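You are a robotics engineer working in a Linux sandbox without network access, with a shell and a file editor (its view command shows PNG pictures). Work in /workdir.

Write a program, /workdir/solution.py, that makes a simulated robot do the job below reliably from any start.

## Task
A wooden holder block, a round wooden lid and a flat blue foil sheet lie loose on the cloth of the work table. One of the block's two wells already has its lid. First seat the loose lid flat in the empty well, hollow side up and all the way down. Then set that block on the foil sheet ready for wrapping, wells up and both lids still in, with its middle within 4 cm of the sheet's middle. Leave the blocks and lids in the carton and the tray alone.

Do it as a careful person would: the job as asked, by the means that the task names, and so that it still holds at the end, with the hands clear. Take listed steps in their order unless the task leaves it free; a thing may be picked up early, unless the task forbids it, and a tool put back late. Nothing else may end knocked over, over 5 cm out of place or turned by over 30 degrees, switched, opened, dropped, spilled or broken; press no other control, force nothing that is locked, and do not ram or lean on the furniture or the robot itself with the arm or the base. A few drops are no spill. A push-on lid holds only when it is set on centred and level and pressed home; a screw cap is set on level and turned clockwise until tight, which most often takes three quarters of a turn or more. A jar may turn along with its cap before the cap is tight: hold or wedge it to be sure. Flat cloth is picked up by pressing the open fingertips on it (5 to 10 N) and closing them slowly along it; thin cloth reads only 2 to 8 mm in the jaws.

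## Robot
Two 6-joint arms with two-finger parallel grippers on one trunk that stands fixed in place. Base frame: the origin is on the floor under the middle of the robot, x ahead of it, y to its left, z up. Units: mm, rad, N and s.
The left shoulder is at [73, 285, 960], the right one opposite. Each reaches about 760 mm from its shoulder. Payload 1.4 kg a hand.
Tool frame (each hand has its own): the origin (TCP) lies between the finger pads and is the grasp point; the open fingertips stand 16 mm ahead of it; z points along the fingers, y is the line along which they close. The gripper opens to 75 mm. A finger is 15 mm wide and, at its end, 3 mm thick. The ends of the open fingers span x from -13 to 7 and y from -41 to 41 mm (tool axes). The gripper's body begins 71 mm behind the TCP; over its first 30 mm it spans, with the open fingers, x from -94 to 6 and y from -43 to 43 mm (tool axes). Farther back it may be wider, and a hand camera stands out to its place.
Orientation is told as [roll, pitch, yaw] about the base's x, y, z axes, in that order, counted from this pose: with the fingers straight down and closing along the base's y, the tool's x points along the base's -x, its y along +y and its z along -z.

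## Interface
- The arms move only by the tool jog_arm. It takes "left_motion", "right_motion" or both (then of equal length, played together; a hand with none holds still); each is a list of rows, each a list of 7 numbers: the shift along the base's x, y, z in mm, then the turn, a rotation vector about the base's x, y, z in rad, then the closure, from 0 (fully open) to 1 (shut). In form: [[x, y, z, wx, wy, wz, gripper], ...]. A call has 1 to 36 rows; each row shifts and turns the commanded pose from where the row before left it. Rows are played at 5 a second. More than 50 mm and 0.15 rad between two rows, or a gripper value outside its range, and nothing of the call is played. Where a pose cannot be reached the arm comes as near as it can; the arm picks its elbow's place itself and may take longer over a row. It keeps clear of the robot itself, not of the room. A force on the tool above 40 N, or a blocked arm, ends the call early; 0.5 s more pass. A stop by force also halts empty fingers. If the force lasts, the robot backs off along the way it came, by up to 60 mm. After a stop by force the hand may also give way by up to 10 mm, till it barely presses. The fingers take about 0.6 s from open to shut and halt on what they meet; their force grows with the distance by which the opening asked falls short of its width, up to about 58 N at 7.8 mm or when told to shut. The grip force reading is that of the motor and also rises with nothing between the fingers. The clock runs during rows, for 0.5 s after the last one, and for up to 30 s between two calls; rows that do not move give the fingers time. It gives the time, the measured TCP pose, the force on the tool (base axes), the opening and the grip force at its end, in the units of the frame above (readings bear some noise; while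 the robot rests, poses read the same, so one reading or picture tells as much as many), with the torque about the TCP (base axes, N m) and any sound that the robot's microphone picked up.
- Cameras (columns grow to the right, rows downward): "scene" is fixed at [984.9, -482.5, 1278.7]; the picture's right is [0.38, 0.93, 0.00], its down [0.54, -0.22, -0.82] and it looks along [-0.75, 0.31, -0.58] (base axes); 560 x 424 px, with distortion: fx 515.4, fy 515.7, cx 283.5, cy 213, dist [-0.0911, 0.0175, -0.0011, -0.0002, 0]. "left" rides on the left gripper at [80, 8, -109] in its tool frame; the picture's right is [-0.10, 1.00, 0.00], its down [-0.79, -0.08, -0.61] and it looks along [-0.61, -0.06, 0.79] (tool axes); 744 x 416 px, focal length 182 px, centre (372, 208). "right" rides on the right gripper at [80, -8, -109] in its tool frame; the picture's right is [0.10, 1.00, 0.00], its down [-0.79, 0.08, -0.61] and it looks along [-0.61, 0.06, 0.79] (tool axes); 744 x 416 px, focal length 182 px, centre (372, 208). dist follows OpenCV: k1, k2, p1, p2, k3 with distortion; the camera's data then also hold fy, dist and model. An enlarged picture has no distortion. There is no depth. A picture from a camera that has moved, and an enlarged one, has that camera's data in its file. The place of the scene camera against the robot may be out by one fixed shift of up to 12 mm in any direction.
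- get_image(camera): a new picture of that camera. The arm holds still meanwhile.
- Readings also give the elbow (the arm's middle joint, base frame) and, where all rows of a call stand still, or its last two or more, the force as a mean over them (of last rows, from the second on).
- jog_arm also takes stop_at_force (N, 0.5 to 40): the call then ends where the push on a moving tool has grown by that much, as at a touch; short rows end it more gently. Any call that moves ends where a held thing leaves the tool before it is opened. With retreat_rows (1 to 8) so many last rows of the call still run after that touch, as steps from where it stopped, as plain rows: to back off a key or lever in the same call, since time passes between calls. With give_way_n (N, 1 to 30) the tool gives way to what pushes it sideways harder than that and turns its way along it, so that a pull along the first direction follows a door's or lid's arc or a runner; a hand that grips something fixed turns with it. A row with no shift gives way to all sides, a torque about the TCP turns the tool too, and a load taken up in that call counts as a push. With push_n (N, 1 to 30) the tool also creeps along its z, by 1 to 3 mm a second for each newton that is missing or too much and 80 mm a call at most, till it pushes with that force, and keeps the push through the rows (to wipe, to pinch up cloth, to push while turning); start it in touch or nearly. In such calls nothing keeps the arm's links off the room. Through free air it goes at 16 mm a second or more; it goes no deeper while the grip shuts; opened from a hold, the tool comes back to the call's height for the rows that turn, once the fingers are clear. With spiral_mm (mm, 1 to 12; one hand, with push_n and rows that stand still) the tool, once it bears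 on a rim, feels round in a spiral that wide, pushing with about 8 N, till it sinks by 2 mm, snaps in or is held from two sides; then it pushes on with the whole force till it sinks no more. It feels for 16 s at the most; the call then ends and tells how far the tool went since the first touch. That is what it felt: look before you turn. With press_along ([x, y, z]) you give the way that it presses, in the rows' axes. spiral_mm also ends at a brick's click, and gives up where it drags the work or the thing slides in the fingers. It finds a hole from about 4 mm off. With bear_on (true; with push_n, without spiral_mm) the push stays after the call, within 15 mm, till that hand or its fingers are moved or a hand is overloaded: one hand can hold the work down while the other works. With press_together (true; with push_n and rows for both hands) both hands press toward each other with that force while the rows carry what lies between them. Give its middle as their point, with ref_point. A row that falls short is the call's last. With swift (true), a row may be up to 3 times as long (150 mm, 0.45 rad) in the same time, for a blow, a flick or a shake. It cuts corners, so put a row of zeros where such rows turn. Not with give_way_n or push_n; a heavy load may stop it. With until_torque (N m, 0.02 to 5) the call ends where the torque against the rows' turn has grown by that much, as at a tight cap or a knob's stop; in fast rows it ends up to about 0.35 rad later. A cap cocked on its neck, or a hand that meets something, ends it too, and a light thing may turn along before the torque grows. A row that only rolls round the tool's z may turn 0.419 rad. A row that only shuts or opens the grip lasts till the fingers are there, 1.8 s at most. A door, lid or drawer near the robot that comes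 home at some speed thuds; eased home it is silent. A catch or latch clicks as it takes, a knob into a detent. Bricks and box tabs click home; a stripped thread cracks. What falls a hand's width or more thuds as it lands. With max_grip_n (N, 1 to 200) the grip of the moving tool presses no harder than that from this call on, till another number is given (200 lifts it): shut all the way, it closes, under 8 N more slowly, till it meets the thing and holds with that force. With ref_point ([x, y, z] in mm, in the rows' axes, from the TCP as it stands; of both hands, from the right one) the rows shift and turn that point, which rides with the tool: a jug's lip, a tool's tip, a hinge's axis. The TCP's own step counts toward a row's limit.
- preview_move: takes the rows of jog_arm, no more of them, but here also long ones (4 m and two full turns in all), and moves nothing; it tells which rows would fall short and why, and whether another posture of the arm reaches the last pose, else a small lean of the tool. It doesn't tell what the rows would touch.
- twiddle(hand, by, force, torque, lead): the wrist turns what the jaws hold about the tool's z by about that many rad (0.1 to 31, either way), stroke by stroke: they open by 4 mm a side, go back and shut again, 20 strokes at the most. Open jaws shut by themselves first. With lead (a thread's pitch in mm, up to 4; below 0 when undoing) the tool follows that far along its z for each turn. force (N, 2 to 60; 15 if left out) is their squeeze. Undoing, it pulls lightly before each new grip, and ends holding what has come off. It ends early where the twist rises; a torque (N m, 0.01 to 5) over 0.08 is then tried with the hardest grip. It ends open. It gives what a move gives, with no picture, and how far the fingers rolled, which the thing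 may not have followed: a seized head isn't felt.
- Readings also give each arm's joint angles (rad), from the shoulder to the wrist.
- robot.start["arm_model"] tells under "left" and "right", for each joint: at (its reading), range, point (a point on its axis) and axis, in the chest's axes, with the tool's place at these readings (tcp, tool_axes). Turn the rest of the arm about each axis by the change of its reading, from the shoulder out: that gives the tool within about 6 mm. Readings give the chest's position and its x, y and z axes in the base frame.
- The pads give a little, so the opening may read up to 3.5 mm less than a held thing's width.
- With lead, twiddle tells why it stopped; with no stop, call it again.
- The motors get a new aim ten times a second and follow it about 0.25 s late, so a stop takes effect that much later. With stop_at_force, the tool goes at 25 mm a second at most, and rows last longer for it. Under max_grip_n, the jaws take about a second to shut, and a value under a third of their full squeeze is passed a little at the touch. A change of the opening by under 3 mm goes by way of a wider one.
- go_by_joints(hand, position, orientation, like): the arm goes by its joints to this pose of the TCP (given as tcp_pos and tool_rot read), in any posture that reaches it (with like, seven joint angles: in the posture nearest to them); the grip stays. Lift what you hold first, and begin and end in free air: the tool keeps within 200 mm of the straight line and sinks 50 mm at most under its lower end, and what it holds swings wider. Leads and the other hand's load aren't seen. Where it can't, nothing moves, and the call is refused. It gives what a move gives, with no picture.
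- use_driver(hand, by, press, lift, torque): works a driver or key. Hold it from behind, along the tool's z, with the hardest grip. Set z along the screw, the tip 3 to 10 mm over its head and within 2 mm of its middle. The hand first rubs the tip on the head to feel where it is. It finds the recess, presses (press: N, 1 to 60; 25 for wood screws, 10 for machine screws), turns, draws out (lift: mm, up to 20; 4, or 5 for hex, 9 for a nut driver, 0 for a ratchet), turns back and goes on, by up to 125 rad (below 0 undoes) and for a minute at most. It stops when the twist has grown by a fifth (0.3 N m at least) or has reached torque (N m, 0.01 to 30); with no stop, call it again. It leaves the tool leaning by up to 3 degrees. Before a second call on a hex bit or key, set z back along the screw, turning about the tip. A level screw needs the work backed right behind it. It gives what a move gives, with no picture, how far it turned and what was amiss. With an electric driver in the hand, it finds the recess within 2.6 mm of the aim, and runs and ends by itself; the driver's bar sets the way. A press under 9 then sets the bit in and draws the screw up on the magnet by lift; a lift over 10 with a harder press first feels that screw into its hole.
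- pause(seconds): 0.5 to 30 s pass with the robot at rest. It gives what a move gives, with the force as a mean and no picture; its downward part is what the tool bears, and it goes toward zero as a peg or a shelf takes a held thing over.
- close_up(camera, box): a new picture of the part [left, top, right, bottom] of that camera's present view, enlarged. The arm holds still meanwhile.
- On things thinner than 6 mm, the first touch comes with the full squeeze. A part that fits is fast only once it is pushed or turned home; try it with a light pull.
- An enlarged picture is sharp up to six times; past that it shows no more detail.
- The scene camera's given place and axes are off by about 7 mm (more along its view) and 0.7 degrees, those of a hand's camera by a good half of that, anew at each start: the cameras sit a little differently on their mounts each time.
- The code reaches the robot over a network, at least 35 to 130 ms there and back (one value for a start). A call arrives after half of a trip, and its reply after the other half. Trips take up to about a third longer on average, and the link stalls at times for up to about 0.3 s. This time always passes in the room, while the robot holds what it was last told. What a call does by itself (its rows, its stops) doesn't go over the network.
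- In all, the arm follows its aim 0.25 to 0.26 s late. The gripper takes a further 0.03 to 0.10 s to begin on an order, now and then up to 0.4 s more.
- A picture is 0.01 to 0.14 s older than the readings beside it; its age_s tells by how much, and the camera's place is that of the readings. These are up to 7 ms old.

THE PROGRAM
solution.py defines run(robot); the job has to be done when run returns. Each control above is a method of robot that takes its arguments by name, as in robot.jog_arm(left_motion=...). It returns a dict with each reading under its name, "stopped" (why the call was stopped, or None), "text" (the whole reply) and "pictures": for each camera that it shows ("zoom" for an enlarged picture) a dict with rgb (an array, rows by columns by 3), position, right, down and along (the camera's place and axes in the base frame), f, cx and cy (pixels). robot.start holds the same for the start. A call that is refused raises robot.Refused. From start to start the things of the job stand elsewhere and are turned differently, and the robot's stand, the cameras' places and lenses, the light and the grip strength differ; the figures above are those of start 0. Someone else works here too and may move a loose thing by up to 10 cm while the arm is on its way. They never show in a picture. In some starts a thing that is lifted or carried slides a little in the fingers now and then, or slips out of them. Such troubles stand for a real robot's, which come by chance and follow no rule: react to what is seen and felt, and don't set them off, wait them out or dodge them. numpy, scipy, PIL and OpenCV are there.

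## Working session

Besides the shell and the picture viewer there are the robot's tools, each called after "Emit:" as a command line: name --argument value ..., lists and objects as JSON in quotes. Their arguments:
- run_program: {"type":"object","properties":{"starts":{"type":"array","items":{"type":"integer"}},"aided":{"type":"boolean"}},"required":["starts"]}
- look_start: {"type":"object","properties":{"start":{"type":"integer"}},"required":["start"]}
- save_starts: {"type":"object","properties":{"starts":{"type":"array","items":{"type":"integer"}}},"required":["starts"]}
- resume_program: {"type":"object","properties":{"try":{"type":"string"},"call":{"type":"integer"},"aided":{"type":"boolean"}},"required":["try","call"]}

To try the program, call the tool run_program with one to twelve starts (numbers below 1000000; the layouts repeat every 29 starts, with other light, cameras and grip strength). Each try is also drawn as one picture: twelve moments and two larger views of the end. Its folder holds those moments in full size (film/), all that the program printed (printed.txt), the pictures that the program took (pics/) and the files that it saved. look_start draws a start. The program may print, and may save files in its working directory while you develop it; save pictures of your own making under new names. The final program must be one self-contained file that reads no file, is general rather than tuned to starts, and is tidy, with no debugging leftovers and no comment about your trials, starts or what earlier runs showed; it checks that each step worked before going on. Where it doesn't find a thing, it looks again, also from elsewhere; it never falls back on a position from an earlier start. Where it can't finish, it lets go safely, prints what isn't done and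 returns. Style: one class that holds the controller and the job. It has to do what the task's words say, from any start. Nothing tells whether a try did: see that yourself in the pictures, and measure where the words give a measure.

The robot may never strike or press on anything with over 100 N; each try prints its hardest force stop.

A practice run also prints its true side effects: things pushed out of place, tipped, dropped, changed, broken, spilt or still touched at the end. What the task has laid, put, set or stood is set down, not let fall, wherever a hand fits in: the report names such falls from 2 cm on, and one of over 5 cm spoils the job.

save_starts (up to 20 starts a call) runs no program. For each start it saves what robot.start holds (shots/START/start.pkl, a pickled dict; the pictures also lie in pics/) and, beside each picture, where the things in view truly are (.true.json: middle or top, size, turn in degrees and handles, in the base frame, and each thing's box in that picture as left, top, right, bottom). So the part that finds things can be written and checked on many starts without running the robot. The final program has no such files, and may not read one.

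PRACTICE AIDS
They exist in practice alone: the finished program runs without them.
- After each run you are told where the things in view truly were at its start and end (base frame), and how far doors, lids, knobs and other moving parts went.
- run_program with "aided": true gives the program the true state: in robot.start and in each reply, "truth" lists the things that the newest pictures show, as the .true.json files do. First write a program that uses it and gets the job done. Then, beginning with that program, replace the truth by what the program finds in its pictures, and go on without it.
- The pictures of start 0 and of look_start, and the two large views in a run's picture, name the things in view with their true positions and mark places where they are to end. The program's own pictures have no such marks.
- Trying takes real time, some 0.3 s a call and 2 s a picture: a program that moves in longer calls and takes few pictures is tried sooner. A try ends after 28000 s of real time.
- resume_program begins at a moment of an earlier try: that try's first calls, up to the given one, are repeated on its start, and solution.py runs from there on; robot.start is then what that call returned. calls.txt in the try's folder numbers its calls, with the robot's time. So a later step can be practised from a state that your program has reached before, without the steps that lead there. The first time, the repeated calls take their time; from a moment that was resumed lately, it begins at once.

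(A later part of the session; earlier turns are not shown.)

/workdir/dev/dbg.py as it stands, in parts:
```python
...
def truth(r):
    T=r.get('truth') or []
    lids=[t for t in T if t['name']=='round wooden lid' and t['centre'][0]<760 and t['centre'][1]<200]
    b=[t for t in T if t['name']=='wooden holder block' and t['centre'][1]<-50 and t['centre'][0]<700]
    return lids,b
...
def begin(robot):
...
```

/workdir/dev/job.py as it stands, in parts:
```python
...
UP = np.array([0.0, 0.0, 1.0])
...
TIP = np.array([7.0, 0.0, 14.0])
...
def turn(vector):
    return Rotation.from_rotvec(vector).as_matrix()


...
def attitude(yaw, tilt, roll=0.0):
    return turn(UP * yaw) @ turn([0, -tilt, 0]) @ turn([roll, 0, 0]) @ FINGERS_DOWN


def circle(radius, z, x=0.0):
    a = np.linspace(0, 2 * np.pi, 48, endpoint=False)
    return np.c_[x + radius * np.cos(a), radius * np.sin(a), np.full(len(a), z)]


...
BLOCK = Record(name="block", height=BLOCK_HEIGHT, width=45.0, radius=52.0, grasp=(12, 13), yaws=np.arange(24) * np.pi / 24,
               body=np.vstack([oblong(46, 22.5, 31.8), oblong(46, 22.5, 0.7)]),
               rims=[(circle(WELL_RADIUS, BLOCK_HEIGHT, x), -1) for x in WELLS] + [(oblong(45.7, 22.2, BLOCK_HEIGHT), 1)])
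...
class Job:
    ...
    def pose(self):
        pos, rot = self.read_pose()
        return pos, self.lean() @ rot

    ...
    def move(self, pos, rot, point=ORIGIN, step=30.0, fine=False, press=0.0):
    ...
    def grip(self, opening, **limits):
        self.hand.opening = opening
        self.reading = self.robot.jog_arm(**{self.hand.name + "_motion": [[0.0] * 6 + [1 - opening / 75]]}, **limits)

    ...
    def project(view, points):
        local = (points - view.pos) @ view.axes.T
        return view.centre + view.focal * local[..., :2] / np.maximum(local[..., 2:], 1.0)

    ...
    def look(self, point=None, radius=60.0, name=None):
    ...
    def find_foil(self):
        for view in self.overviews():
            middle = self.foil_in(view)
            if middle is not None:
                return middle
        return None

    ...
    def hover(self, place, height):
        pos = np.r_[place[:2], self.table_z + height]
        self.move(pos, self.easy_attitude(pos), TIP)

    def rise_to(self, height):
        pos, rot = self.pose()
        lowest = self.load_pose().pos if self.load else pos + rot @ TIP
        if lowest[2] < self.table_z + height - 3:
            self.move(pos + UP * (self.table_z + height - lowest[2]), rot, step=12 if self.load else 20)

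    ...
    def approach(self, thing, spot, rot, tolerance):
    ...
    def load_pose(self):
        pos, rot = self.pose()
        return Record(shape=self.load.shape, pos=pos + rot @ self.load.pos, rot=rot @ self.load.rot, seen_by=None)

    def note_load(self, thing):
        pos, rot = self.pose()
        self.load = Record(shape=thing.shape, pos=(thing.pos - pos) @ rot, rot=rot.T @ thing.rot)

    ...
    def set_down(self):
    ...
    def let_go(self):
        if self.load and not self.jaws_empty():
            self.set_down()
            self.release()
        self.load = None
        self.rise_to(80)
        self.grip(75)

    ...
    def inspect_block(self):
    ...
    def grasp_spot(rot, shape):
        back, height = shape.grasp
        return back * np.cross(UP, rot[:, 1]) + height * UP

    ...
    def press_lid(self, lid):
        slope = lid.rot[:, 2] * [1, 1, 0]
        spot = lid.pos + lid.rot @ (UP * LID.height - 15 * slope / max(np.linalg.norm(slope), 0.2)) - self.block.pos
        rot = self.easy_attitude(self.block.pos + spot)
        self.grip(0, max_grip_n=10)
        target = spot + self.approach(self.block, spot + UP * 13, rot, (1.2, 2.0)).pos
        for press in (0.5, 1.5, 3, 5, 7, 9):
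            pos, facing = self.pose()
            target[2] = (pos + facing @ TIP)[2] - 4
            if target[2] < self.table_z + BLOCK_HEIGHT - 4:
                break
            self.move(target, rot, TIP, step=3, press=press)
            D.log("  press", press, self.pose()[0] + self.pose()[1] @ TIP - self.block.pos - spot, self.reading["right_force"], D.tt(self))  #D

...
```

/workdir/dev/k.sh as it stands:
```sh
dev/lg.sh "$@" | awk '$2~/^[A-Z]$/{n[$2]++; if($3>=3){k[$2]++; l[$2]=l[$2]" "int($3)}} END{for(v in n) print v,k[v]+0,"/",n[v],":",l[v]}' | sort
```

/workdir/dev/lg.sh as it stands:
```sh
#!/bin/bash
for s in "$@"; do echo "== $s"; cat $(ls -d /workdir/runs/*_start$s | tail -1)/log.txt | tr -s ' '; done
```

Emit:
run_program --starts '[0,4,24,13,22,27]' --aided true

```text
start 0: the program ran to its end; ended at 37 s after 33 calls; force stops 0; side effects: block tipped; disc tipped; disc was pushed out of place; picture: runs/027_start0/film.png
truly, at the start (base frame, mm): round wooden lid middle [518.0, -120.0, 725.0], turned -68.0 degrees; block top [565.0, -229.0, 735.0], turned -90.0 degrees; wooden holder block middle [565.0, -250.0, 736.0], turned -90.0 degrees; foil wrapping sheet middle [515.0, -440.0, 721.0], its own corners [[430.0, -355.0, 720.0], [441.0, -531.0, 722.0], [599.0, -525.0, 720.0], [590.0, -346.0, 720.0]], 100% lying open; round wooden lid middle [565.0, -272.0, 740.0], turned -90.0 degrees
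truly, at the end (base frame, mm): round wooden lid middle [518.0, -120.0, 725.0], turned -68.0 degrees; block top [514.0, -414.0, 743.0], turned -84.0 degrees; wooden holder block middle [518.0, -435.0, 743.0], turned -84.0 degrees; foil wrapping sheet middle [510.0, -453.0, 721.0], its own corners [[425.0, -368.0, 720.0], [435.0, -545.0, 721.0], [595.0, -538.0, 720.0], [585.0, -360.0, 721.0]], 100% lying open; tape roll middle [760.0, -562.0, 782.0], turned to 0.0 degrees (shut 0.0, open 360.0); tape dispenser middle [766.0, -562.0, 756.0], turned -91.0 degrees; dusting rag middle [824.0, -294.0, 727.0], its own corners [[794.0, -341.0, 730.0], [771.0, -331.0, 722.0], [814.0, -273.0, 731.0], [801.0, -249.0, 721.0]], 32% lying open; velvet gift box middle [776.0, -693.0, 750.0], turned -84.0 degrees; gift box lid middle [776.0, -693.0, 792.0], turned to -0.0 degrees (shut 0.0, open 100.0)
truly, parts that move: tape roll turns from 0 (shut) to 360 (open) degrees: 0 at the start, 0 to 0 on the way, 0 at the end; gift box lid turns from 0 (shut) to 100 (open) degrees: -0 at the start, -0 to -0 on the way, -0 at the end; near storage box clip turns from 0 (shut) to 70 (open) degrees: 0 at the start, 0 to 0 on the way, 0 at the end
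 calls 33 t 37.5

start 4: the program ran to its end; ended at 297 s after 226 calls; force stops 0; side effects: block tipped; disc tipped; disc was pushed out of place; picture: runs/027_start4/film.png
truly, at the start (base frame, mm): round wooden lid middle [587.0, -125.0, 725.0], turned -35.0 degrees; block top [565.0, -229.0, 735.0], turned -90.0 degrees; wooden holder block middle [565.0, -250.0, 736.0], turned -90.0 degrees; foil wrapping sheet middle [515.0, -440.0, 721.0], its own corners [[430.0, -355.0, 720.0], [441.0, -531.0, 722.0], [599.0, -525.0, 720.0], [590.0, -346.0, 720.0]], 100% lying open; round wooden lid middle [565.0, -272.0, 740.0], turned -90.0 degrees
truly, at the end (base frame, mm): round wooden lid middle [587.0, -125.0, 725.0], turned -35.0 degrees; block top [523.0, -419.0, 743.0], turned -97.0 degrees; wooden holder block middle [521.0, -440.0, 743.0], turned -97.0 degrees; foil wrapping sheet middle [517.0, -442.0, 721.0], its own corners [[428.0, -361.0, 721.0], [447.0, -538.0, 722.0], [606.0, -523.0, 720.0], [587.0, -344.0, 720.0]], 100% lying open; round wooden lid middle [520.0, -369.0, 739.0], turned -3.0 degrees; tape strip middle [686.0, -535.0, 786.0], turned -91.0 degrees; tape roll middle [760.0, -561.0, 782.0], turned to 0.0 degrees (shut 0.0, open 360.0); tape dispenser middle [766.0, -562.0, 756.0], turned -91.0 degrees; dusting rag middle [824.0, -294.0, 727.0], its own corners [[794.0, -341.0, 730.0], [771.0, -330.0, 722.0], [814.0, -273.0, 731.0], [801.0, -249.0, 721.0]], 32% lying open; velvet gift box middle [776.0, -693.0, 750.0], turned -84.0 degrees; gift box lid middle [776.0, -693.0, 792.0], turned to -0.0 degrees (shut 0.0, open 100.0); near storage box clip middle [934.0, -603.0, 809.0], turned to 0.0 degrees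 (shut 0.0, open 70.0); ribbon reel middle [912.0, -664.0, 749.0], turned -50.0 degrees
truly, parts that move: tape roll turns from 0 (shut) to 360 (open) degrees: 0 at the start, 0 to 0 on the way, 0 at the end; gift box lid turns from 0 (shut) to 100 (open) degrees: -0 at the start, -0 to -0 on the way, -0 at the end; near storage box clip turns from 0 (shut) to 70 (open) degrees: 0 at the start, 0 to 0 on the way, 0 at the end
 calls 226 t 297.0

start 24: the program ran to its end; ended at 416 s after 344 calls; force stops 0; side effects: disc was pushed out of place; picture: runs/027_start24/film.png
truly, at the start (base frame, mm): round wooden lid middle [409.0, -168.0, 725.0], turned -176.0 degrees; block top [465.0, -229.0, 735.0], turned -90.0 degrees; wooden holder block middle [465.0, -250.0, 736.0], turned -90.0 degrees; foil wrapping sheet middle [415.0, -440.0, 721.0], its own corners [[330.0, -355.0, 720.0], [341.0, -531.0, 722.0], [499.0, -525.0, 720.0], [490.0, -346.0, 720.0]], 100% lying open; round wooden lid middle [465.0, -272.0, 740.0], turned -90.0 degrees; tape strip middle [586.0, -535.0, 786.0], turned -91.0 degrees; tape strip middle [586.0, -586.0, 786.0], turned -91.0 degrees; tape roll middle [660.0, -561.0, 782.0], turned to 0.0 degrees (shut 0.0, open 360.0); tape dispenser middle [666.0, -562.0, 756.0], turned -91.0 degrees
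truly, at the end (base frame, mm): round wooden lid middle [409.0, -168.0, 725.0], turned -176.0 degrees; block top [400.0, -424.0, 735.0], turned -93.0 degrees; wooden holder block middle [399.0, -445.0, 737.0], turned -93.0 degrees; foil wrapping sheet middle [413.0, -437.0, 721.0], its own corners [[330.0, -350.0, 720.0], [338.0, -525.0, 735.0], [496.0, -523.0, 720.0], [489.0, -344.0, 720.0]], 100% lying open; round wooden lid middle [420.0, -563.0, 725.0], turned 146.0 degrees; tape strip middle [586.0, -535.0, 786.0], turned -91.0 degrees; tape strip middle [586.0, -586.0, 786.0], turned -91.0 degrees; tape roll middle [660.0, -561.0, 782.0], turned to 0.0 degrees (shut 0.0, open 360.0); tape dispenser middle [666.0, -562.0, 756.0], turned -91.0 degrees; dusting rag middle [724.0, -294.0, 727.0], its own corners [[694.0, -341.0, 730.0], [671.0, -330.0, 722.0], [714.0, -273.0, 731.0], [701.0, -249.0, 721.0]], 32% lying open; velvet gift box middle [676.0, -693.0, 750.0], turned -84.0 degrees; gift box lid middle [676.0, -693.0, 792.0], turned to -0.0 degrees (shut 0.0, open 100.0)
truly, parts that move: tape roll turns from 0 (shut) to 360 (open) degrees: 0 at the start, 0 to 0 on the way, 0 at the end; gift box lid turns from 0 (shut) to 100 (open) degrees: -0 at the start, -0 to -0 on the way, -0 at the end; near storage box clip turns from 0 (shut) to 70 (open) degrees: 0 at the start, 0 to 0 on the way, 0 at the end
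 calls 344 t 415.6

start 13: the program ran to its end; ended at 74 s after 59 calls; force stops 0; side effects: block tipped; disc tipped; foil is still touched; picture: runs/027_start13/film.png
truly, at the start (base frame, mm): round wooden lid middle [467.0, -25.0, 725.0], turned -64.0 degrees; block top [565.0, -179.0, 735.0], turned -90.0 degrees; wooden holder block middle [565.0, -200.0, 736.0], turned -90.0 degrees; foil wrapping sheet middle [515.0, -390.0, 721.0], its own corners [[430.0, -305.0, 720.0], [441.0, -481.0, 722.0], [599.0, -475.0, 720.0], [590.0, -296.0, 720.0]], 100% lying open; round wooden lid middle [565.0, -222.0, 740.0], turned -90.0 degrees; foil wrapping sheet middle [510.0, 750.0, 721.0], its own corners [[438.0, 845.0, 721.0], [425.0, 666.0, 720.0], [584.0, 655.0, 720.0], [595.0, 833.0, 721.0]], 100% lying open; wooden holder block middle [735.0, 275.0, 741.0], turned -82.0 degrees
truly, at the end (base frame, mm): round wooden lid middle [467.0, -25.0, 725.0], turned -64.0 degrees; block top [525.0, -366.0, 743.0], turned -87.0 degrees; wooden holder block middle [524.0, -388.0, 743.0], turned -87.0 degrees; foil wrapping sheet middle [518.0, -391.0, 721.0], its own corners [[438.0, -302.0, 720.0], [440.0, -480.0, 721.0], [599.0, -480.0, 720.0], [597.0, -300.0, 720.0]], 100% lying open; round wooden lid middle [500.0, -417.0, 739.0], turned -93.0 degrees; tape strip middle [686.0, -485.0, 786.0], turned -91.0 degrees; tape strip middle [685.0, -536.0, 786.0], turned -91.0 degrees; tape roll middle [760.0, -512.0, 782.0], turned to 0.0 degrees (shut 0.0, open 360.0); tape dispenser middle [766.0, -512.0, 756.0], turned -91.0 degrees; dusting rag middle [824.0, -244.0, 727.0], its own corners [[794.0, -291.0, 730.0], [771.0, -281.0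, 722.0], [814.0, -223.0, 731.0], [801.0, -199.0, 721.0]], 32% lying open; velvet gift box middle [776.0, -643.0, 750.0], turned -84.0 degrees; gift box lid middle [776.0, -643.0, 792.0], turned to -0.0 degrees (shut 0.0, open 100.0); foil wrapping sheet middle [510.0, 750.0, 721.0], its own corners [[438.0, 845.0, 721.0], [425.0, 666.0, 720.0], [584.0, 655.0, 720.0], [595.0, 833.0, 721.0]], 100% lying open; wooden holder block middle [735.0, 275.0, 741.0], turned -82.0 degrees
truly, parts that move: tape roll turns from 0 (shut) to 360 (open) degrees: 0 at the start, 0 to 0 on the way, 0 at the end; gift box lid turns from 0 (shut) to 100 (open) degrees: -0 at the start, -0 to -0 on the way, -0 at the end; near storage box clip turns from 0 (shut) to 70 (open) degrees: 0 at the start, 0 to 0 on the way, 0 at the end
 calls 59 t 73.8

start 22: the program ran to its end; ended at 414 s after 339 calls; force stops 0; side effects: disc was pushed out of place; picture: runs/027_start22/film.png
truly, at the start (base frame, mm): round wooden lid middle [474.0, -94.0, 725.0], turned 59.0 degrees; block top [565.0, -229.0, 735.0], turned -90.0 degrees; wooden holder block middle [565.0, -250.0, 736.0], turned -90.0 degrees; foil wrapping sheet middle [515.0, -440.0, 721.0], its own corners [[430.0, -355.0, 720.0], [441.0, -531.0, 722.0], [599.0, -525.0, 720.0], [590.0, -346.0, 720.0]], 100% lying open; round wooden lid middle [565.0, -272.0, 740.0], turned -90.0 degrees
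truly, at the end (base frame, mm): round wooden lid middle [474.0, -94.0, 725.0], turned 59.0 degrees; block top [526.0, -410.0, 735.0], turned -89.0 degrees; wooden holder block middle [527.0, -432.0, 737.0], turned -89.0 degrees; foil wrapping sheet middle [524.0, -430.0, 721.0], its own corners [[432.0, -353.0, 720.0], [458.0, -528.0, 721.0], [616.0, -507.0, 720.0], [590.0, -330.0, 720.0]], 100% lying open; tape strip middle [686.0, -535.0, 786.0], turned -91.0 degrees; round wooden lid middle [683.0, -562.0, 792.0], turned -103.0 degrees; tape strip middle [685.0, -586.0, 786.0], turned -91.0 degrees; tape roll middle [760.0, -562.0, 782.0], turned to 0.0 degrees (shut 0.0, open 360.0); tape dispenser middle [766.0, -562.0, 756.0], turned -91.0 degrees; dusting rag middle [824.0, -294.0, 727.0], its own corners [[794.0, -341.0, 730.0], [771.0, -331.0, 722.0], [814.0, -273.0, 731.0], [801.0, -249.0, 721.0]], 32% lying open; velvet gift box middle [776.0, -693.0, 750.0], turned -84.0 degrees; gift box lid middle [776.0, -693.0, 792.0], turned to -0.0 degrees (shut 0.0, open 100.0); near storage box clip middle [934.0, -603.0, 809.0], turned to 0.0 degrees (shut 0.0, open 70.0); ribbon reel middle [912.0, -665.0, 749.0], turned -50.0 degrees
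truly, parts that move: tape roll turns from 0 (shut) to 360 (open) degrees: 0 at the start, 0 to 0 on the way, 0 at the end; gift box lid turns from 0 (shut) to 100 (open) degrees: -0 at the start, -0 to -0 on the way, -0 at the end; near storage box clip turns from 0 (shut) to 70 (open) degrees: 0 at the start, 0 to 0 on the way, 0 at the end
 calls 339 t 414.0

start 27: the program ran to its end; ended at 27 s after 24 calls; force stops 0; side effects: block tipped; disc tipped; block is still touched; picture: runs/027_start27/film.png
truly, at the start (base frame, mm): round wooden lid middle [596.0, -80.0, 725.0], turned 176.0 degrees; block top [565.0, -179.0, 735.0], turned -90.0 degrees; wooden holder block middle [565.0, -200.0, 736.0], turned -90.0 degrees; foil wrapping sheet middle [515.0, -390.0, 721.0], its own corners [[430.0, -305.0, 720.0], [441.0, -481.0, 722.0], [599.0, -475.0, 720.0], [590.0, -296.0, 720.0]], 100% lying open; round wooden lid middle [565.0, -222.0, 740.0], turned -90.0 degrees; tape strip middle [686.0, -485.0, 786.0], turned -91.0 degrees; tape strip middle [686.0, -536.0, 786.0], turned -91.0 degrees
truly, at the end (base frame, mm): round wooden lid middle [596.0, -80.0, 725.0], turned 176.0 degrees; block top [520.0, -365.0, 747.0], turned -89.0 degrees; wooden holder block middle [520.0, -386.0, 748.0], turned -89.0 degrees; foil wrapping sheet middle [515.0, -390.0, 721.0], its own corners [[431.0, -305.0, 720.0], [441.0, -482.0, 721.0], [600.0, -475.0, 720.0], [590.0, -296.0, 720.0]], 100% lying open; round wooden lid middle [517.0, -408.0, 750.0], turned -107.0 degrees; tape strip middle [686.0, -485.0, 786.0], turned -91.0 degrees; tape strip middle [686.0, -536.0, 786.0], turned -91.0 degrees; tape roll middle [760.0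, -511.0, 782.0], turned to 0.0 degrees (shut 0.0, open 360.0); tape dispenser middle [766.0, -512.0, 756.0], turned -91.0 degrees; dusting rag middle [824.0, -244.0, 727.0], its own corners [[794.0, -291.0, 730.0], [771.0, -280.0, 722.0], [814.0, -223.0, 731.0], [801.0, -199.0, 721.0]], 32% lying open; velvet gift box middle [776.0, -643.0, 750.0], turned -84.0 degrees; gift box lid middle [776.0, -643.0, 792.0], turned to -0.0 degrees (shut 0.0, open 100.0)
truly, parts that move: tape roll turns from 0 (shut) to 360 (open) degrees: 0 at the start, 0 to 0 on the way, 0 at the end; gift box lid turns from 0 (shut) to 100 (open) degrees: -0 at the start, -0 to -0 on the way, -0 at the end; near storage box clip turns from 0 (shut) to 70 (open) degrees: 0 at the start, 0 to 0 on the way, 0 at the end
 calls 24 t 26.9
```

```bash
cd /workdir; bash dev/k.sh 0 4 24 13 22 27; dev/lg.sh 0 4 24 13 22 27 | awk '$2~/^[A-Z]$/{n[$2]++;f[$2]+=$4;t[$2]+=$5;z[$2]+=$6} END{for(v in n) print v,f[v]/n[v],t[v]/n[v],z[v]/n[v]}'
```

```text
B 6 / 32 :  31 13 11 3 9 53
H 4 / 26 :  34 19 11 3
P 4 / 26 :  4 28 9 3
Q 28 / 28 :  89 7 8 7 8 4 8 5 5 4 5 7 10 9 9 7 5 127 15 8 7 8 5 6 8 5 6 6
S 2 / 26 :  19 6
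W 3 / 30 :  90 3 10
X 1 / 26 :  9
B 0.1 1.375 0.15
P 1.75 1.31538 -0.403846
Q 6.47143 1.37143 -10.1321
S 0.0846154 1.39615 0.196154
H 0.111538 1.21154 0.176923
W -0.0433333 1.33667 0.106667
X 0.303846 1.00385 0.00384615
```

```bash
cd /workdir && dev/lg.sh 0 4 24 13 22 27 | awk '/^==/ || ($2~/^[A-Z]$/ && ($3>=6 && $2!="Q" || $3>10))'; python3 - <<'E'
import pickle,sys,glob,numpy as np
sys.path.insert(0,'/workdir/dev'); import dbg as D
for s in (24,22,0,4,13,27):
    st,H=pickle.load(open(f'/workdir/runs/027_start{s}/hist.pkl','rb'))
    prev=None
    for c,k,r in H:
        l,b=D.truth(r)
        if not b: continue
        b=b[0]; inb=any(np.linalg.norm(np.subtract(t['centre'],b['centre']))<24 for t in l)
        if prev is not None and inb!=prev and c>8: print(s,c,inb,np.round(k.get('right_motion',[[0]])[-1],2),r['right_gripper_width'],b['centre'],b['tilt'],[t['centre'] for t in l])
        prev=inb
E
```

```text
== 0
c32 Q 89.0 5.3 1.0 -13.8 [-6. 8. 6. 8. 89.]
== 4
c26 S 19.0 0.0 1.4 0.1 [ -2. -19. 0. -7. 0.]
c72 H 34.0 0.3 1.4 1.2 [ 3. -34. 0. 3. 0.]
c225 W 90.0 -1.4 1.3 0.2 [-6. -5. 6. -7. 90.]
== 24
c207 B 31.0 -1.1 1.5 0.1 [ 0. 0. 10. -1. 31.]
c240 B 13.0 0.3 1.3 0.1 [ 1. -13. 0. 2. 0.]
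c301 B 11.0 -0.8 1.3 0.0 [ 0. -11. 0. 3. 0.]
c313 W 10.0 -0.1 1.3 0.4 [ -2. -10. 0. -5. 0.]
== 13
c58 Q 127.0 6.6 1.6 -9.7 [ -6. 0. 21. 0. 127.]
== 22
c35 Q 15.0 6.3 1.6 -18.0 [-15. 6. 1. 2. 0.]
c57 H 19.0 0.3 1.0 0.7 [ 0. -19. 0. 1. 0.]
c77 P 28.0 2.2 1.3 -0.8 [ 0. 0. 9. 0. 28.]
c102 S 6.0 -0.5 1.8 2.1 [1. 6. 0. 5. 0.]
c179 B 9.0 0.6 1.3 0.4 [ 2. -9. 0. 1. 0.]
c220 X 9.0 -0.7 0.9 0.0 [ 9. -1. 0. 0. -1.]
c266 H 11.0 -0.7 1.2 0.1 [ 2. -11. 0. 2. 0.]
c280 P 9.0 1.1 1.3 0.0 [2. 9. 0. 0. 0.]
== 27
c23 B 53.0 0.0 1.2 -1.0 [ 0. -1. 11. 2. 53.]
24 119 False [0.  0.  0.2 0.  0.  0.  0.4] 48.4 [402.0, -435.0, 737.0] 0 [[409.0, -168.0, 725.0], [402.0, -455.0, 753.0]]
24 120 True [ 2.6 -0.6  3.1 -0.  -0.   0.   0.4] 48.7 [404.0, -436.0, 737.0] 0 [[409.0, -168.0, 725.0], [403.0, -457.0, 747.0]]
24 165 False [ 1.4 -1.5 -2.3  0.   0.   0.   1. ] 44.6 [422.0, -440.0, 751.0] 0 [[409.0, -168.0, 725.0], [421.0, -462.0, 761.0]]
24 166 True [-0.   0.1 -0.2  0.  -0.  -0.   1. ] 44.6 [421.0, -440.0, 744.0] 0 [[409.0, -168.0, 725.0], [420.0, -462.0, 753.0]]
24 167 False [ 0.1 -0.  -0.5 -0.   0.   0.   1. ] 44.6 [421.0, -440.0, 740.0] 0 [[409.0, -168.0, 725.0], [420.0, -462.0, 750.0]]
24 168 True [-0.   0.  -0.7  0.  -0.  -0.   1. ] 44.6 [422.0, -440.0, 738.0] 0 [[409.0, -168.0, 725.0], [421.0, -462.0, 747.0]]
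24 177 False [0.  0.  0.  0.  0.  0.  0.4] 48.0 [421.0, -442.0, 736.0] 0 [[409.0, -168.0, 725.0], [420.0, -464.0, 746.0]]
24 178 True [0. 0. 0. 0. 0. 0. 1.] 44.6 [421.0, -442.0, 737.0] 0 [[409.0, -168.0, 725.0], [420.0, -464.0, 746.0]]
24 179 False [0. 0. 0. 0. 0. 0. 0.] 74.4 [421.0, -442.0, 736.0] 0 [[409.0, -168.0, 725.0], [420.0, -464.0, 746.0]]
24 180 True [0. 0. 0. 0. 0. 0. 1.] 44.6 [421.0, -442.0, 737.0] 0 [[409.0, -168.0, 725.0], [421.0, -464.0, 746.0]]
24 182 False [0.  0.  0.  0.  0.  0.  0.4] 48.0 [421.0, -442.0, 736.0] 0 [[409.0, -168.0, 725.0], [420.0, -464.0, 746.0]]
24 183 True [0. 0. 0. 0. 0. 0. 1.] 45.0 [422.0, -442.0, 737.0] 1 [[409.0, -168.0, 725.0], [421.0, -464.0, 746.0]]
24 240 False [0.  0.  0.  0.  0.  0.  0.4] 48.7 [410.0, -454.0, 737.0] 0 [[409.0, -168.0, 725.0], [420.0, -563.0, 725.0]]
22 35 False [0.  0.  0.2 0.  0.  0.  0.4] 48.5 [503.0, -433.0, 737.0] 0 [[474.0, -94.0, 725.0], [515.0, -472.0, 759.0]]
0 32 False [0.  0.  0.2 0.  0.  0.  0.4] 48.4 [518.0, -435.0, 743.0] 90 [[518.0, -120.0, 725.0]]
4 72 False [0.  0.  0.  0.  0.  0.  0.4] 48.4 [523.0, -476.0, 737.0] 0 [[587.0, -125.0, 725.0], [519.0, -369.0, 739.0]]
13 58 False [0.  0.  0.2 0.  0.  0.  0.4] 50.5 [514.0, -395.0, 758.0] 127 [[467.0, -25.0, 725.0], [502.0, -416.0, 739.0]]
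```

```bash
cd /workdir && cat > solution.py <<'E'
import sys; sys.path.insert(0,'/workdir/dev')
from job import *
def state(j):
    l,b=D.truth(j.reading); b=b[0]
    d=min([np.linalg.norm(np.subtract(t['centre'],b['centre']))+t['tilt'] for t in l]+[99])
    return np.r_[b['centre'],b['yaw'],b['tilt'],d]
def run(robot):
    D.begin(robot); j=Job(robot); log=D.log; D.log=lambda *a:0; D.overlay=lambda *a:0
    j.inspect_block(); foil=j.find_foil(); rot=attitude(np.pi/2,0); g=np.random.default_rng(D.START)
    j.move(j.block.pos+j.grasp_spot(rot,BLOCK)+UP*50,rot,TIP); s2=np.zeros(5)
    try:
     for n in range(16):
      try:
        b=j.approach(j.block,j.grasp_spot(rot,BLOCK),rot,(4,4)); j.grip(0,max_grip_n=30); j.note_load(b)
        j.rise_to(20); j.move(foil+np.r_[g.uniform(-15,15,2),15],rot,j.load.pos)
        j.set_down(); j.move(*j.pose(),fine=True)
        j.block=j.load_pose(); home=j.pose()
        for i,v in enumerate(['A']+list(g.permutation(list('XHPFTXHPFT')))):
            if v=='T': j.move(home[0]+UP*12,home[1])
            j.grip(0,max_grip_n={'W':4,'H':200}.get(v,30))
            if v=='F': j.move(home[0]+UP*6,home[1])
            if v=='P': j.move(j.pose()[0]-UP*.3,j.pose()[1],fine=True,press=.7)
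            s1=state(j); t=j.reading['time']; F=j.reading['right_force'][2]; z=j.pose()[0][2]
            j.grip(75)
            t=j.reading['time']-t; s2=state(j)
            k=abs(s2-s1)[[0,1,3,4,5]].max()
            log(v,k,F,'%.1f %.1f'%(t,j.pose()[0][2]-z),s2-s1)
            if k>8: break
            if v in 'PFT': j.move(*home,fine=v=='P')
        j.load=None
        if state(j)[4]>30: break
      except RuntimeError as e:
        j.grip(j.hand.opening); j.let_go(); j.block=None; j.inspect_block(); j.move(j.block.pos+j.grasp_spot(rot,BLOCK)+UP*50,rot,TIP)
    except Exception as e: print(repr(e))
    j.hover(np.array([300,-250]),330)
    D.end(robot)
E
```

```text
(no output)
```

Emit:
run_program --starts '[0,4,24,27]' --aided true

```text
start 0: the program ran to its end; ended at 71 s after 54 calls; force stops 0; side effects: block tipped; disc tipped; picture: runs/028_start0/film.png
truly, at the start (base frame, mm): round wooden lid middle [518.0, -120.0, 725.0], turned -68.0 degrees; block top [565.0, -229.0, 735.0], turned -90.0 degrees; wooden holder block middle [565.0, -250.0, 736.0], turned -90.0 degrees; foil wrapping sheet middle [515.0, -440.0, 721.0], its own corners [[430.0, -355.0, 720.0], [441.0, -531.0, 722.0], [599.0, -525.0, 720.0], [590.0, -346.0, 720.0]], 100% lying open; round wooden lid middle [565.0, -272.0, 740.0], turned -90.0 degrees
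truly, at the end (base frame, mm): round wooden lid middle [518.0, -120.0, 725.0], turned -68.0 degrees; block top [527.0, -446.0, 738.0], turned 93.0 degrees; wooden holder block middle [526.0, -425.0, 737.0], turned 93.0 degrees; foil wrapping sheet middle [510.0, -439.0, 721.0], its own corners [[430.0, -348.0, 720.0], [430.0, -526.0, 721.0], [589.0, -528.0, 720.0], [590.0, -349.0, 720.0]], 100% lying open; round wooden lid middle [525.0, -404.0, 726.0], turned 92.0 degrees
truly, parts that move: tape roll turns from 0 (shut) to 360 (open) degrees: 0 at the start, 0 to 0 on the way, 0 at the end; gift box lid turns from 0 (shut) to 100 (open) degrees: -0 at the start, -0 to -0 on the way, -0 at the end; near storage box clip turns from 0 (shut) to 70 (open) degrees: 0 at the start, 0 to 0 on the way, 0 at the end
 calls 54 t 71.2

start 4: the program ran to its end; ended at 111 s after 86 calls; force stops 0; side effects: block tipped; disc was pushed out of place; block was dropped, not set down; wooden holder block was let fall 5 cm into its place; picture: runs/028_start4/film.png
truly, at the start (base frame, mm): round wooden lid middle [587.0, -125.0, 725.0], turned -35.0 degrees; block top [565.0, -229.0, 735.0], turned -90.0 degrees; wooden holder block middle [565.0, -250.0, 736.0], turned -90.0 degrees; foil wrapping sheet middle [515.0, -440.0, 721.0], its own corners [[430.0, -355.0, 720.0], [441.0, -531.0, 722.0], [599.0, -525.0, 720.0], [590.0, -346.0, 720.0]], 100% lying open; round wooden lid middle [565.0, -272.0, 740.0], turned -90.0 degrees
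truly, at the end (base frame, mm): round wooden lid middle [587.0, -125.0, 725.0], turned -35.0 degrees; block top [522.0, -398.0, 743.0], turned -80.0 degrees; wooden holder block middle [527.0, -419.0, 743.0], turned -80.0 degrees; foil wrapping sheet middle [517.0, -440.0, 721.0], its own corners [[429.0, -358.0, 720.0], [446.0, -535.0, 721.0], [605.0, -522.0, 720.0], [588.0, -343.0, 720.0]], 100% lying open
truly, parts that move: tape roll turns from 0 (shut) to 360 (open) degrees: 0 at the start, 0 to 0 on the way, 0 at the end; gift box lid turns from 0 (shut) to 100 (open) degrees: -0 at the start, -0 to -0 on the way, -0 at the end; near storage box clip turns from 0 (shut) to 70 (open) degrees: 0 at the start, 0 to 0 on the way, 0 at the end
 calls 86 t 111.2

start 24: the program ran to its end; ended at 112 s after 88 calls; force stops 0; side effects: disc tipped; disc was pushed out of place; picture: runs/028_start24/film.png
truly, at the start (base frame, mm): round wooden lid middle [409.0, -168.0, 725.0], turned -176.0 degrees; block top [465.0, -229.0, 735.0], turned -90.0 degrees; wooden holder block middle [465.0, -250.0, 736.0], turned -90.0 degrees; foil wrapping sheet middle [415.0, -440.0, 721.0], its own corners [[330.0, -355.0, 720.0], [341.0, -531.0, 722.0], [499.0, -525.0, 720.0], [490.0, -346.0, 720.0]], 100% lying open; round wooden lid middle [465.0, -272.0, 740.0], turned -90.0 degrees; tape strip middle [586.0, -535.0, 786.0], turned -91.0 degrees; tape strip middle [586.0, -586.0, 786.0], turned -91.0 degrees; tape roll middle [660.0, -561.0, 782.0], turned to 0.0 degrees (shut 0.0, open 360.0); tape dispenser middle [666.0, -562.0, 756.0], turned -91.0 degrees
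truly, at the end (base frame, mm): round wooden lid middle [409.0, -168.0, 725.0], turned -176.0 degrees; block top [405.0, -442.0, 735.0], turned -110.0 degrees; wooden holder block middle [398.0, -462.0, 737.0], turned -110.0 degrees; foil wrapping sheet middle [420.0, -439.0, 721.0], its own corners [[333.0, -356.0, 720.0], [348.0, -533.0, 722.0], [506.0, -522.0, 720.0], [492.0, -344.0, 720.0]], 100% lying open
truly, parts that move: tape roll turns from 0 (shut) to 360 (open) degrees: 0 at the start, 0 to 0 on the way, 0 at the end; gift box lid turns from 0 (shut) to 100 (open) degrees: -0 at the start, -0 to -0 on the way, -0 at the end; near storage box clip turns from 0 (shut) to 70 (open) degrees: 0 at the start, 0 to 0 on the way, 0 at the end
IndexError('list index out of range') calls 88 t 112.1

start 27: the program ran to its end; ended at 203 s after 170 calls; force stops 0; side effects: disc tipped; disc was pushed out of place; picture: runs/028_start27/film.png
truly, at the start (base frame, mm): round wooden lid middle [596.0, -80.0, 725.0], turned 176.0 degrees; block top [565.0, -179.0, 735.0], turned -90.0 degrees; wooden holder block middle [565.0, -200.0, 736.0], turned -90.0 degrees; foil wrapping sheet middle [515.0, -390.0, 721.0], its own corners [[430.0, -305.0, 720.0], [441.0, -481.0, 722.0], [599.0, -475.0, 720.0], [590.0, -296.0, 720.0]], 100% lying open; round wooden lid middle [565.0, -222.0, 740.0], turned -90.0 degrees; tape strip middle [686.0, -485.0, 786.0], turned -91.0 degrees; tape strip middle [686.0, -536.0, 786.0], turned -91.0 degrees
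truly, at the end (base frame, mm): round wooden lid middle [596.0, -80.0, 725.0], turned 176.0 degrees; block top [492.0, -362.0, 735.0], turned -87.0 degrees; wooden holder block middle [493.0, -383.0, 737.0], turned -87.0 degrees; foil wrapping sheet middle [513.0, -395.0, 721.0], its own corners [[420.0, -318.0, 720.0], [448.0, -494.0, 727.0], [606.0, -471.0, 720.0], [578.0, -294.0, 720.0]], 100% lying open
truly, parts that move: tape roll turns from 0 (shut) to 360 (open) degrees: 0 at the start, 0 to 0 on the way, 0 at the end; gift box lid turns from 0 (shut) to 100 (open) degrees: -0 at the start, -0 to -0 on the way, -0 at the end; near storage box clip turns from 0 (shut) to 70 (open) degrees: 0 at the start, 0 to 0 on the way, 0 at the end
 calls 170 t 203.3
```

```bash
cd /workdir; S="0 4 24 27"; bash dev/k.sh $S; dev/lg.sh $S | awk '$2~/^[A-Z]$/{n[$2]++;f[$2]+=$4;t[$2]+=$5;z[$2]+=$6} END{for(v in n) print v,f[v]/n[v],t[v]/n[v],z[v]/n[v]}';  dev/lg.sh $S | awk '/^==/ || ($2~/^[A-Z]$/ && $3>=9)'
```

```text
A 2 / 11 :  76 89
F 1 / 11 :  90
H 2 / 11 :  184 27
P 3 / 17 :  6 12 11
T 2 / 12 :  3 17
X 1 / 11 :  7
A 0.345455 0.954545 -0.272727
P 1.30588 1.01176 -0.194118
F -3.25455 1 2.02727
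T -0.225 1.01667 0.025
H 0.145455 1.00909 0.127273
X 0.463636 1.1 -0.0272727
== 0
c53 H 184.0 0.4 0.9 0.0 [ -1. 6. 0. 184. 180. 77.6]
== 4
c85 F 90.0 -3.5 1.1 4.3 [-3. 19. 2. 10. 90. 77.6]
== 24
== 27
c23 A 76.59906544096731 1.2 1.0 0.0 [ 5. 26. 0. -6. -1. 76.6]
c65 T 17.0 -0.2 0.9 0.5 [-4. 12. 0. 17. 0. 0.]
c80 P 12.0 2.2 0.9 0.0 [-12. 2. 0. -2. 0. 0.]
c120 P 11.0 -0.5 0.9 -0.2 [ 1. 11. 0. -2. 0. 0.]
c157 H 27.0 0.6 1.0 0.5 [ 8. -27. 0. 14. 0. 0.]
c169 A 89.0 0.9 1.0 0.0 [18. -6. 6. -6. 89. 0.]
```

```bash
cd /workdir && cat > dev/c2.py <<'E'
import pickle,sys,glob,numpy as np
from scipy.stats import spearmanr
sys.path.insert(0,'/workdir/dev'); import dbg as D
rows=[]
def foil(r): return np.array([t['own_corners'] for t in r['truth'] if t['name'].startswith('foil w') and t['centre'][1]<0][0])
for f in sorted(sum((glob.glob(f'/workdir/runs/{p}_*/hist.pkl') for p in sys.argv[1:]),[])):
    st,H=pickle.load(open(f,'rb')); n=0; kk=[]
    for (_,_,rp),(c0,k0,r0),(c,k,r) in zip(H,H[1:],H[2:]):
        if 'right_motion' not in k: continue
        if r0['right_finger_force']>2 and k['right_motion'][-1][6]<.5 and 42<r0['right_gripper_width']<46:
            try:
                b0=D.truth(r0)[1][0]; b=D.truth(r)[1][0]; fo=foil(r0); fp=foil(rp); fn=foil(r)
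            except IndexError: continue
            rel=np.array(b0['centre'])-fo.mean(0)
            if np.hypot(*rel[:2])>60 or r0['right_force'][2]>4: continue
            d=np.r_[np.subtract(b['centre'],b0['centre']),b['yaw']-b0['yaw'],b['tilt']-b0['tilt']]
            n+=1; kick=abs(d[[0,1,3,4]]).max(); kk.append(kick)
            hand=np.subtract(r0['right_tcp_pos'],b0['centre'])
            rows.append(dict(kick=kick,n=n,x=b0['centre'][0],rx=rel[0],ry=rel[1],z=b0['centre'][2],tilt=b0['tilt'],yaw=b0['yaw'],**dict(zip(('fx','fy','fz'),r0['right_force'])),**dict(zip(('tx','ty','tz'),r0['right_torque'])),**dict(zip(('hx','hy','hz'),hand)),grip=r0['right_finger_force'],dt=r['time']-r0['time'],foilpre=abs(fo-fp).max(),foilpost=abs(fn-fo).max(),hmove=np.linalg.norm(np.subtract(r['right_tcp_pos'],r0['right_tcp_pos'])),prev=kk[-2] if n>1 else 1))
    if n>8: print(f.split('/')[-2],n,'>=3: %.2f >=9: %.2f'%(np.mean(np.array(kk)>=3),np.mean(np.array(kk)>=9)), 'hz %.0f'%np.mean([r['hz'] for r in rows[-n:]]))
K=np.array([r['kick'] for r in rows]); print(len(K),(K>=6).sum())
for key in rows[0]:
    v=np.array([r[key] for r in rows],float); s=spearmanr(v,K>=6)
    print('%-8s kick %.2f calm %.2f sd %.2f p=%.4f'%(key,v[K>=6].mean(),v[K<6].mean(),v.std(),s.pvalue))
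E
python3 dev/c2.py 016 017 018 019 021 024 027 028
```

```text
018_start4 18 >=3: 0.17 >=9: 0.06 hz 13
019_start2 59 >=3: 0.08 >=9: 0.03 hz 13
019_start4 59 >=3: 0.20 >=9: 0.08 hz 15
019_start9 59 >=3: 0.17 >=9: 0.00 hz 12
024_start4 66 >=3: 0.11 >=9: 0.06 hz 14
027_start22 59 >=3: 0.17 >=9: 0.10 hz 13
027_start24 58 >=3: 0.10 >=9: 0.07 hz 12
027_start4 39 >=3: 0.08 >=9: 0.08 hz 14
028_start24 18 >=3: 0.06 >=9: 0.00 hz 14
028_start27 28 >=3: 0.21 >=9: 0.21 hz 17
028_start4 17 >=3: 0.06 >=9: 0.06 hz 15
530 45
kick     kick 31.38 calm 0.80 sd 13.69 p=0.0000
n        kick 24.40 calm 24.13 sd 17.97 p=0.9182
x        kick 501.67 calm 489.07 sd 41.44 p=0.0948
rx       kick 0.56 calm -1.12 sd 10.15 p=0.2873
ry       kick 3.75 calm 1.89 sd 8.55 p=0.1791
z        kick 737.20 calm 737.44 sd 0.95 p=0.0064
tilt     kick 0.20 calm 0.28 sd 0.52 p=0.3141
yaw      kick -89.98 calm -89.84 sd 2.10 p=0.9790
fx       kick 0.06 calm 0.01 sd 3.06 p=0.7811
fy       kick 0.11 calm 0.01 sd 0.93 p=0.3238
fz       kick 0.18 calm 0.21 sd 1.17 p=0.5584
tx       kick 0.03 calm 0.01 sd 0.05 p=0.0069
ty       kick 0.01 calm 0.01 sd 0.04 p=0.5582
tz       kick 0.01 calm 0.00 sd 0.03 p=0.0484
hx       kick 0.35 calm -0.10 sd 1.33 p=0.0523
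hy       kick -8.38 calm -8.10 sd 3.57 p=0.9506
hz       kick 15.90 calm 13.88 sd 5.05 p=0.2505
grip     kick 29.92 calm 29.21 sd 9.21 p=0.5862
dt       kick 1.21 calm 1.25 sd 0.27 p=0.3259
foilpre  kick 0.51 calm 0.38 sd 0.64 p=0.5738
foilpost kick 2.42 calm 0.68 sd 1.31 p=0.0000
hmove    kick 0.75 calm 0.83 sd 0.82 p=0.4347
prev     kick 1.80 calm 1.77 sd 4.47 p=0.6468
```

```bash
cd /workdir && cat > solution.py <<'E'
import sys; sys.path.insert(0,'/workdir/dev')
from job import *
def run(robot):
    D.begin(robot); j=Job(robot)
    j.hand=j.hands['left']; j.move(np.array([330.,60,960]),attitude(-np.pi/2,1.2)); j.move(np.array([330.,40,960]),attitude(-np.pi/2,1.75))
    j.hand=j.hands['right']; j.move(np.array([330.,-60,960]),attitude(0,0)); j.grip(12)
    p,r=j.pose()
    j.hand=j.hands['left']; v=j.look(p,45); im=v.raw.copy()
    for x in (-20,-10,0,10):
        for z in (-20,-10,0,10,20):
            cv2.circle(im,tuple(int(a) for a in j.project(v,p+r@[x,8,z])),2,(255,0,0),-1)
    cv2.imwrite('side.png',(255*(im[:,:,::-1]/255.)**.6).astype('uint8'))
    D.end(robot)
E
```

```text
(no output)
```

Emit:
run_program --starts '[1]' --aided true

```text
start 1: the program crashed; ended at 4 s after 1 calls; force stops 0; side effects: none; picture: runs/029_start1/film.png
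truly, at the start (base frame, mm): round wooden lid middle [444.0, -108.0, 725.0], turned 3.0 degrees; block top [515.0, -229.0, 735.0], turned -90.0 degrees; wooden holder block middle [515.0, -250.0, 736.0], turned -90.0 degrees; foil wrapping sheet middle [465.0, -440.0, 721.0], its own corners [[380.0, -355.0, 720.0], [391.0, -531.0, 722.0], [549.0, -525.0, 720.0], [540.0, -346.0, 720.0]], 100% lying open; long unfinished wooden box middle [695.0, 450.0, 749.0], turned -90.0 degrees; round wooden lid middle [515.0, -272.0, 740.0], turned -90.0 degrees; wooden holder block middle [685.0, 225.0, 741.0], turned -82.0 degrees; foil wrapping sheet middle [460.0, 700.0, 721.0], its own corners [[388.0, 795.0, 721.0], [374.0, 616.0, 720.0], [534.0, 605.0, 720.0], [545.0, 783.0, 721.0]], 100% lying open; square unfinished wooden box middle [778.0, 408.0, 806.0], turned -90.0 degrees; low unfinished wooden box middle [774.0, 508.0, 806.0], turned -90.0 degrees; wooden holder block middle [783.0, 311.0, 741.0], turned -178.0 degrees; wooden holder block middle [774.0, 265.0, 741.0], turned -179.0 degrees
truly, at the end (base frame, mm): round wooden lid middle [444.0, -108.0, 725.0], turned 3.0 degrees; block top [515.0, -229.0, 735.0], turned -90.0 degrees; wooden holder block middle [515.0, -250.0, 736.0], turned -90.0 degrees; foil wrapping sheet middle [465.0, -440.0, 721.0], its own corners [[380.0, -355.0, 720.0], [391.0, -531.0, 722.0], [549.0, -525.0, 720.0], [540.0, -346.0, 720.0]], 100% lying open; round wooden lid middle [515.0, -272.0, 740.0], turned -90.0 degrees; wooden holder block middle [685.0, 225.0, 741.0], turned -82.0 degrees
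Traceback (most recent call last):
  File "solution.py", line 5, in run
    j.hand=j.hands['left']; j.move(np.array([330.,60,960]),attitude(-np.pi/2,1.2)); j.move(np.array([330.,40,960]),attitude(-np.pi/2,1.75))
                                                                                    ~~~~~~^^^^^^^^^^^^^^^^^^^^^^^^^^^^^^^^^^^^^^^^^^^^^^^^^
  File "/workdir/dev/job.py", line 149, in move
    raise RuntimeError("the place is out of reach")
RuntimeError: the place is out of reach
```

View /workdir/runs/029_start1/side.png

```text
The path /workdir/runs/029_start1/side.png does not exist. Please provide a valid path.
```

```bash
cd /workdir && cat > solution.py <<'E'
import sys; sys.path.insert(0,'/workdir/dev')
from job import *
def run(robot):
    D.begin(robot); j=Job(robot)
    p=np.array([600.,-330,900]); d=j.scene.pos-p; az=np.arctan2(d[1],d[0]); el=np.arctan2(d[2],np.hypot(*d[:2]))
    rot=turn(UP*az)@turn([0,-el,0])@attitude(np.pi/2,0)
    j.move(p,rot); j.grip(0)
    p,r=j.pose()
    v=j.look(p,30,'scene'); im=v.raw.copy()
    for x in (-20,-10,0,10):
        for z in (-20,-10,0,10,20):
            cv2.circle(im,tuple(int(a) for a in j.project(v,p+r@[x,0,z])),2,(255,0,0) if x else (0,255,0),-1)
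    cv2.imwrite('side.png',(255*(im[:,:,::-1]/255.)**.6).astype('uint8'))
    D.end(robot)
E
python3 - <<'E'
import pickle
for s in range(29):
    p=pickle.load(open(f'/workdir/shots/{s}/start.pkl','rb'))['pictures']['scene']; print(s,[int(x) for x in p['position']],end='; ')
E
```

```text
0 [984, -482, 1278]; 1 [1418, 220, 1500]; 2 [766, 113, 1341]; 3 [958, 135, 1541]; 4 [1027, -55, 1291]; 5 [1167, 31, 1330]; 6 [1203, 100, 1349]; 7 [700, -580, 1348]; 8 [1057, -37, 1505]; 9 [956, -295, 1306]; 10 [828, -334, 1561]; 11 [1213, 26, 1315]; 12 [855, -327, 1395]; 13 [1066, 397, 1340]; 14 [1006, -471, 1335]; 15 [804, -269, 1447]; 16 [322, 556, 1559]; 17 [372, -634, 1536]; 18 [604, 523, 1525]; 19 [924, 196, 1506]; 20 [640, 573, 1488]; 21 [825, 88, 1303]; 22 [1007, -249, 1328]; 23 [896, -221, 1405]; 24 [953, -118, 1226]; 25 [96, -591, 1474]; 26 [946, -445, 1255]; 27 [1049, -283, 1258]; 28 [606, 236, 1414]; 
```

Emit:
run_program --starts '[0]'

```text
start 0: the program ran to its end; ended at 5 s after 3 calls; force stops 0; side effects: none; picture: runs/030_start0/film.png
truly, at the start (base frame, mm): round wooden lid middle [518.0, -120.0, 725.0], turned -68.0 degrees; block top [565.0, -229.0, 735.0], turned -90.0 degrees; wooden holder block middle [565.0, -250.0, 736.0], turned -90.0 degrees; foil wrapping sheet middle [515.0, -440.0, 721.0], its own corners [[430.0, -355.0, 720.0], [441.0, -531.0, 722.0], [599.0, -525.0, 720.0], [590.0, -346.0, 720.0]], 100% lying open; round wooden lid middle [565.0, -272.0, 740.0], turned -90.0 degrees
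truly, at the end (base frame, mm): round wooden lid middle [518.0, -120.0, 725.0], turned -68.0 degrees; block top [565.0, -229.0, 735.0], turned -90.0 degrees; wooden holder block middle [565.0, -250.0, 736.0], turned -90.0 degrees; foil wrapping sheet middle [515.0, -440.0, 721.0], its own corners [[430.0, -355.0, 720.0], [441.0, -531.0, 722.0], [599.0, -525.0, 720.0], [590.0, -346.0, 720.0]], 100% lying open; round wooden lid middle [565.0, -272.0, 740.0], turned -90.0 degrees; dusting rag middle [824.0, -294.0, 727.0], its own corners [[794.0, -341.0, 730.0], [771.0, -331.0, 722.0], [814.0, -273.0, 731.0], [801.0, -249.0, 721.0]], 32% lying open; tape roll middle [760.0, -562.0, 782.0], turned to 0.0 degrees (shut 0.0, open 360.0); tape dispenser middle [766.0, -562.0, 756.0], turned -91.0 degrees; gift box lid middle [776.0, -693.0, 792.0], turned to -0.0 degrees (shut 0.0, open 100.0); round wooden lid middle [966.0, -468.0, 753.0], turned -104.0 degrees; velvet gift box middle [776.0, -693.0, 750.0], turned -84.0 degrees; near storage box clip middle [934.0, -603.0, 809.0], turned to 0.0 degrees (shut 0.0, open 70.0)
truly, parts that move: tape roll turns from 0 (shut) to 360 (open) degrees: 0 at the start, 0 to 0 on the way, 0 at the end; gift box lid turns from 0 (shut) to 100 (open) degrees: -0 at the start, -0 to -0 on the way, -0 at the end; near storage box clip turns from 0 (shut) to 70 (open) degrees: 0 at the start, 0 to 0 on the way, 0 at the end
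 calls 3 t 4.7
```

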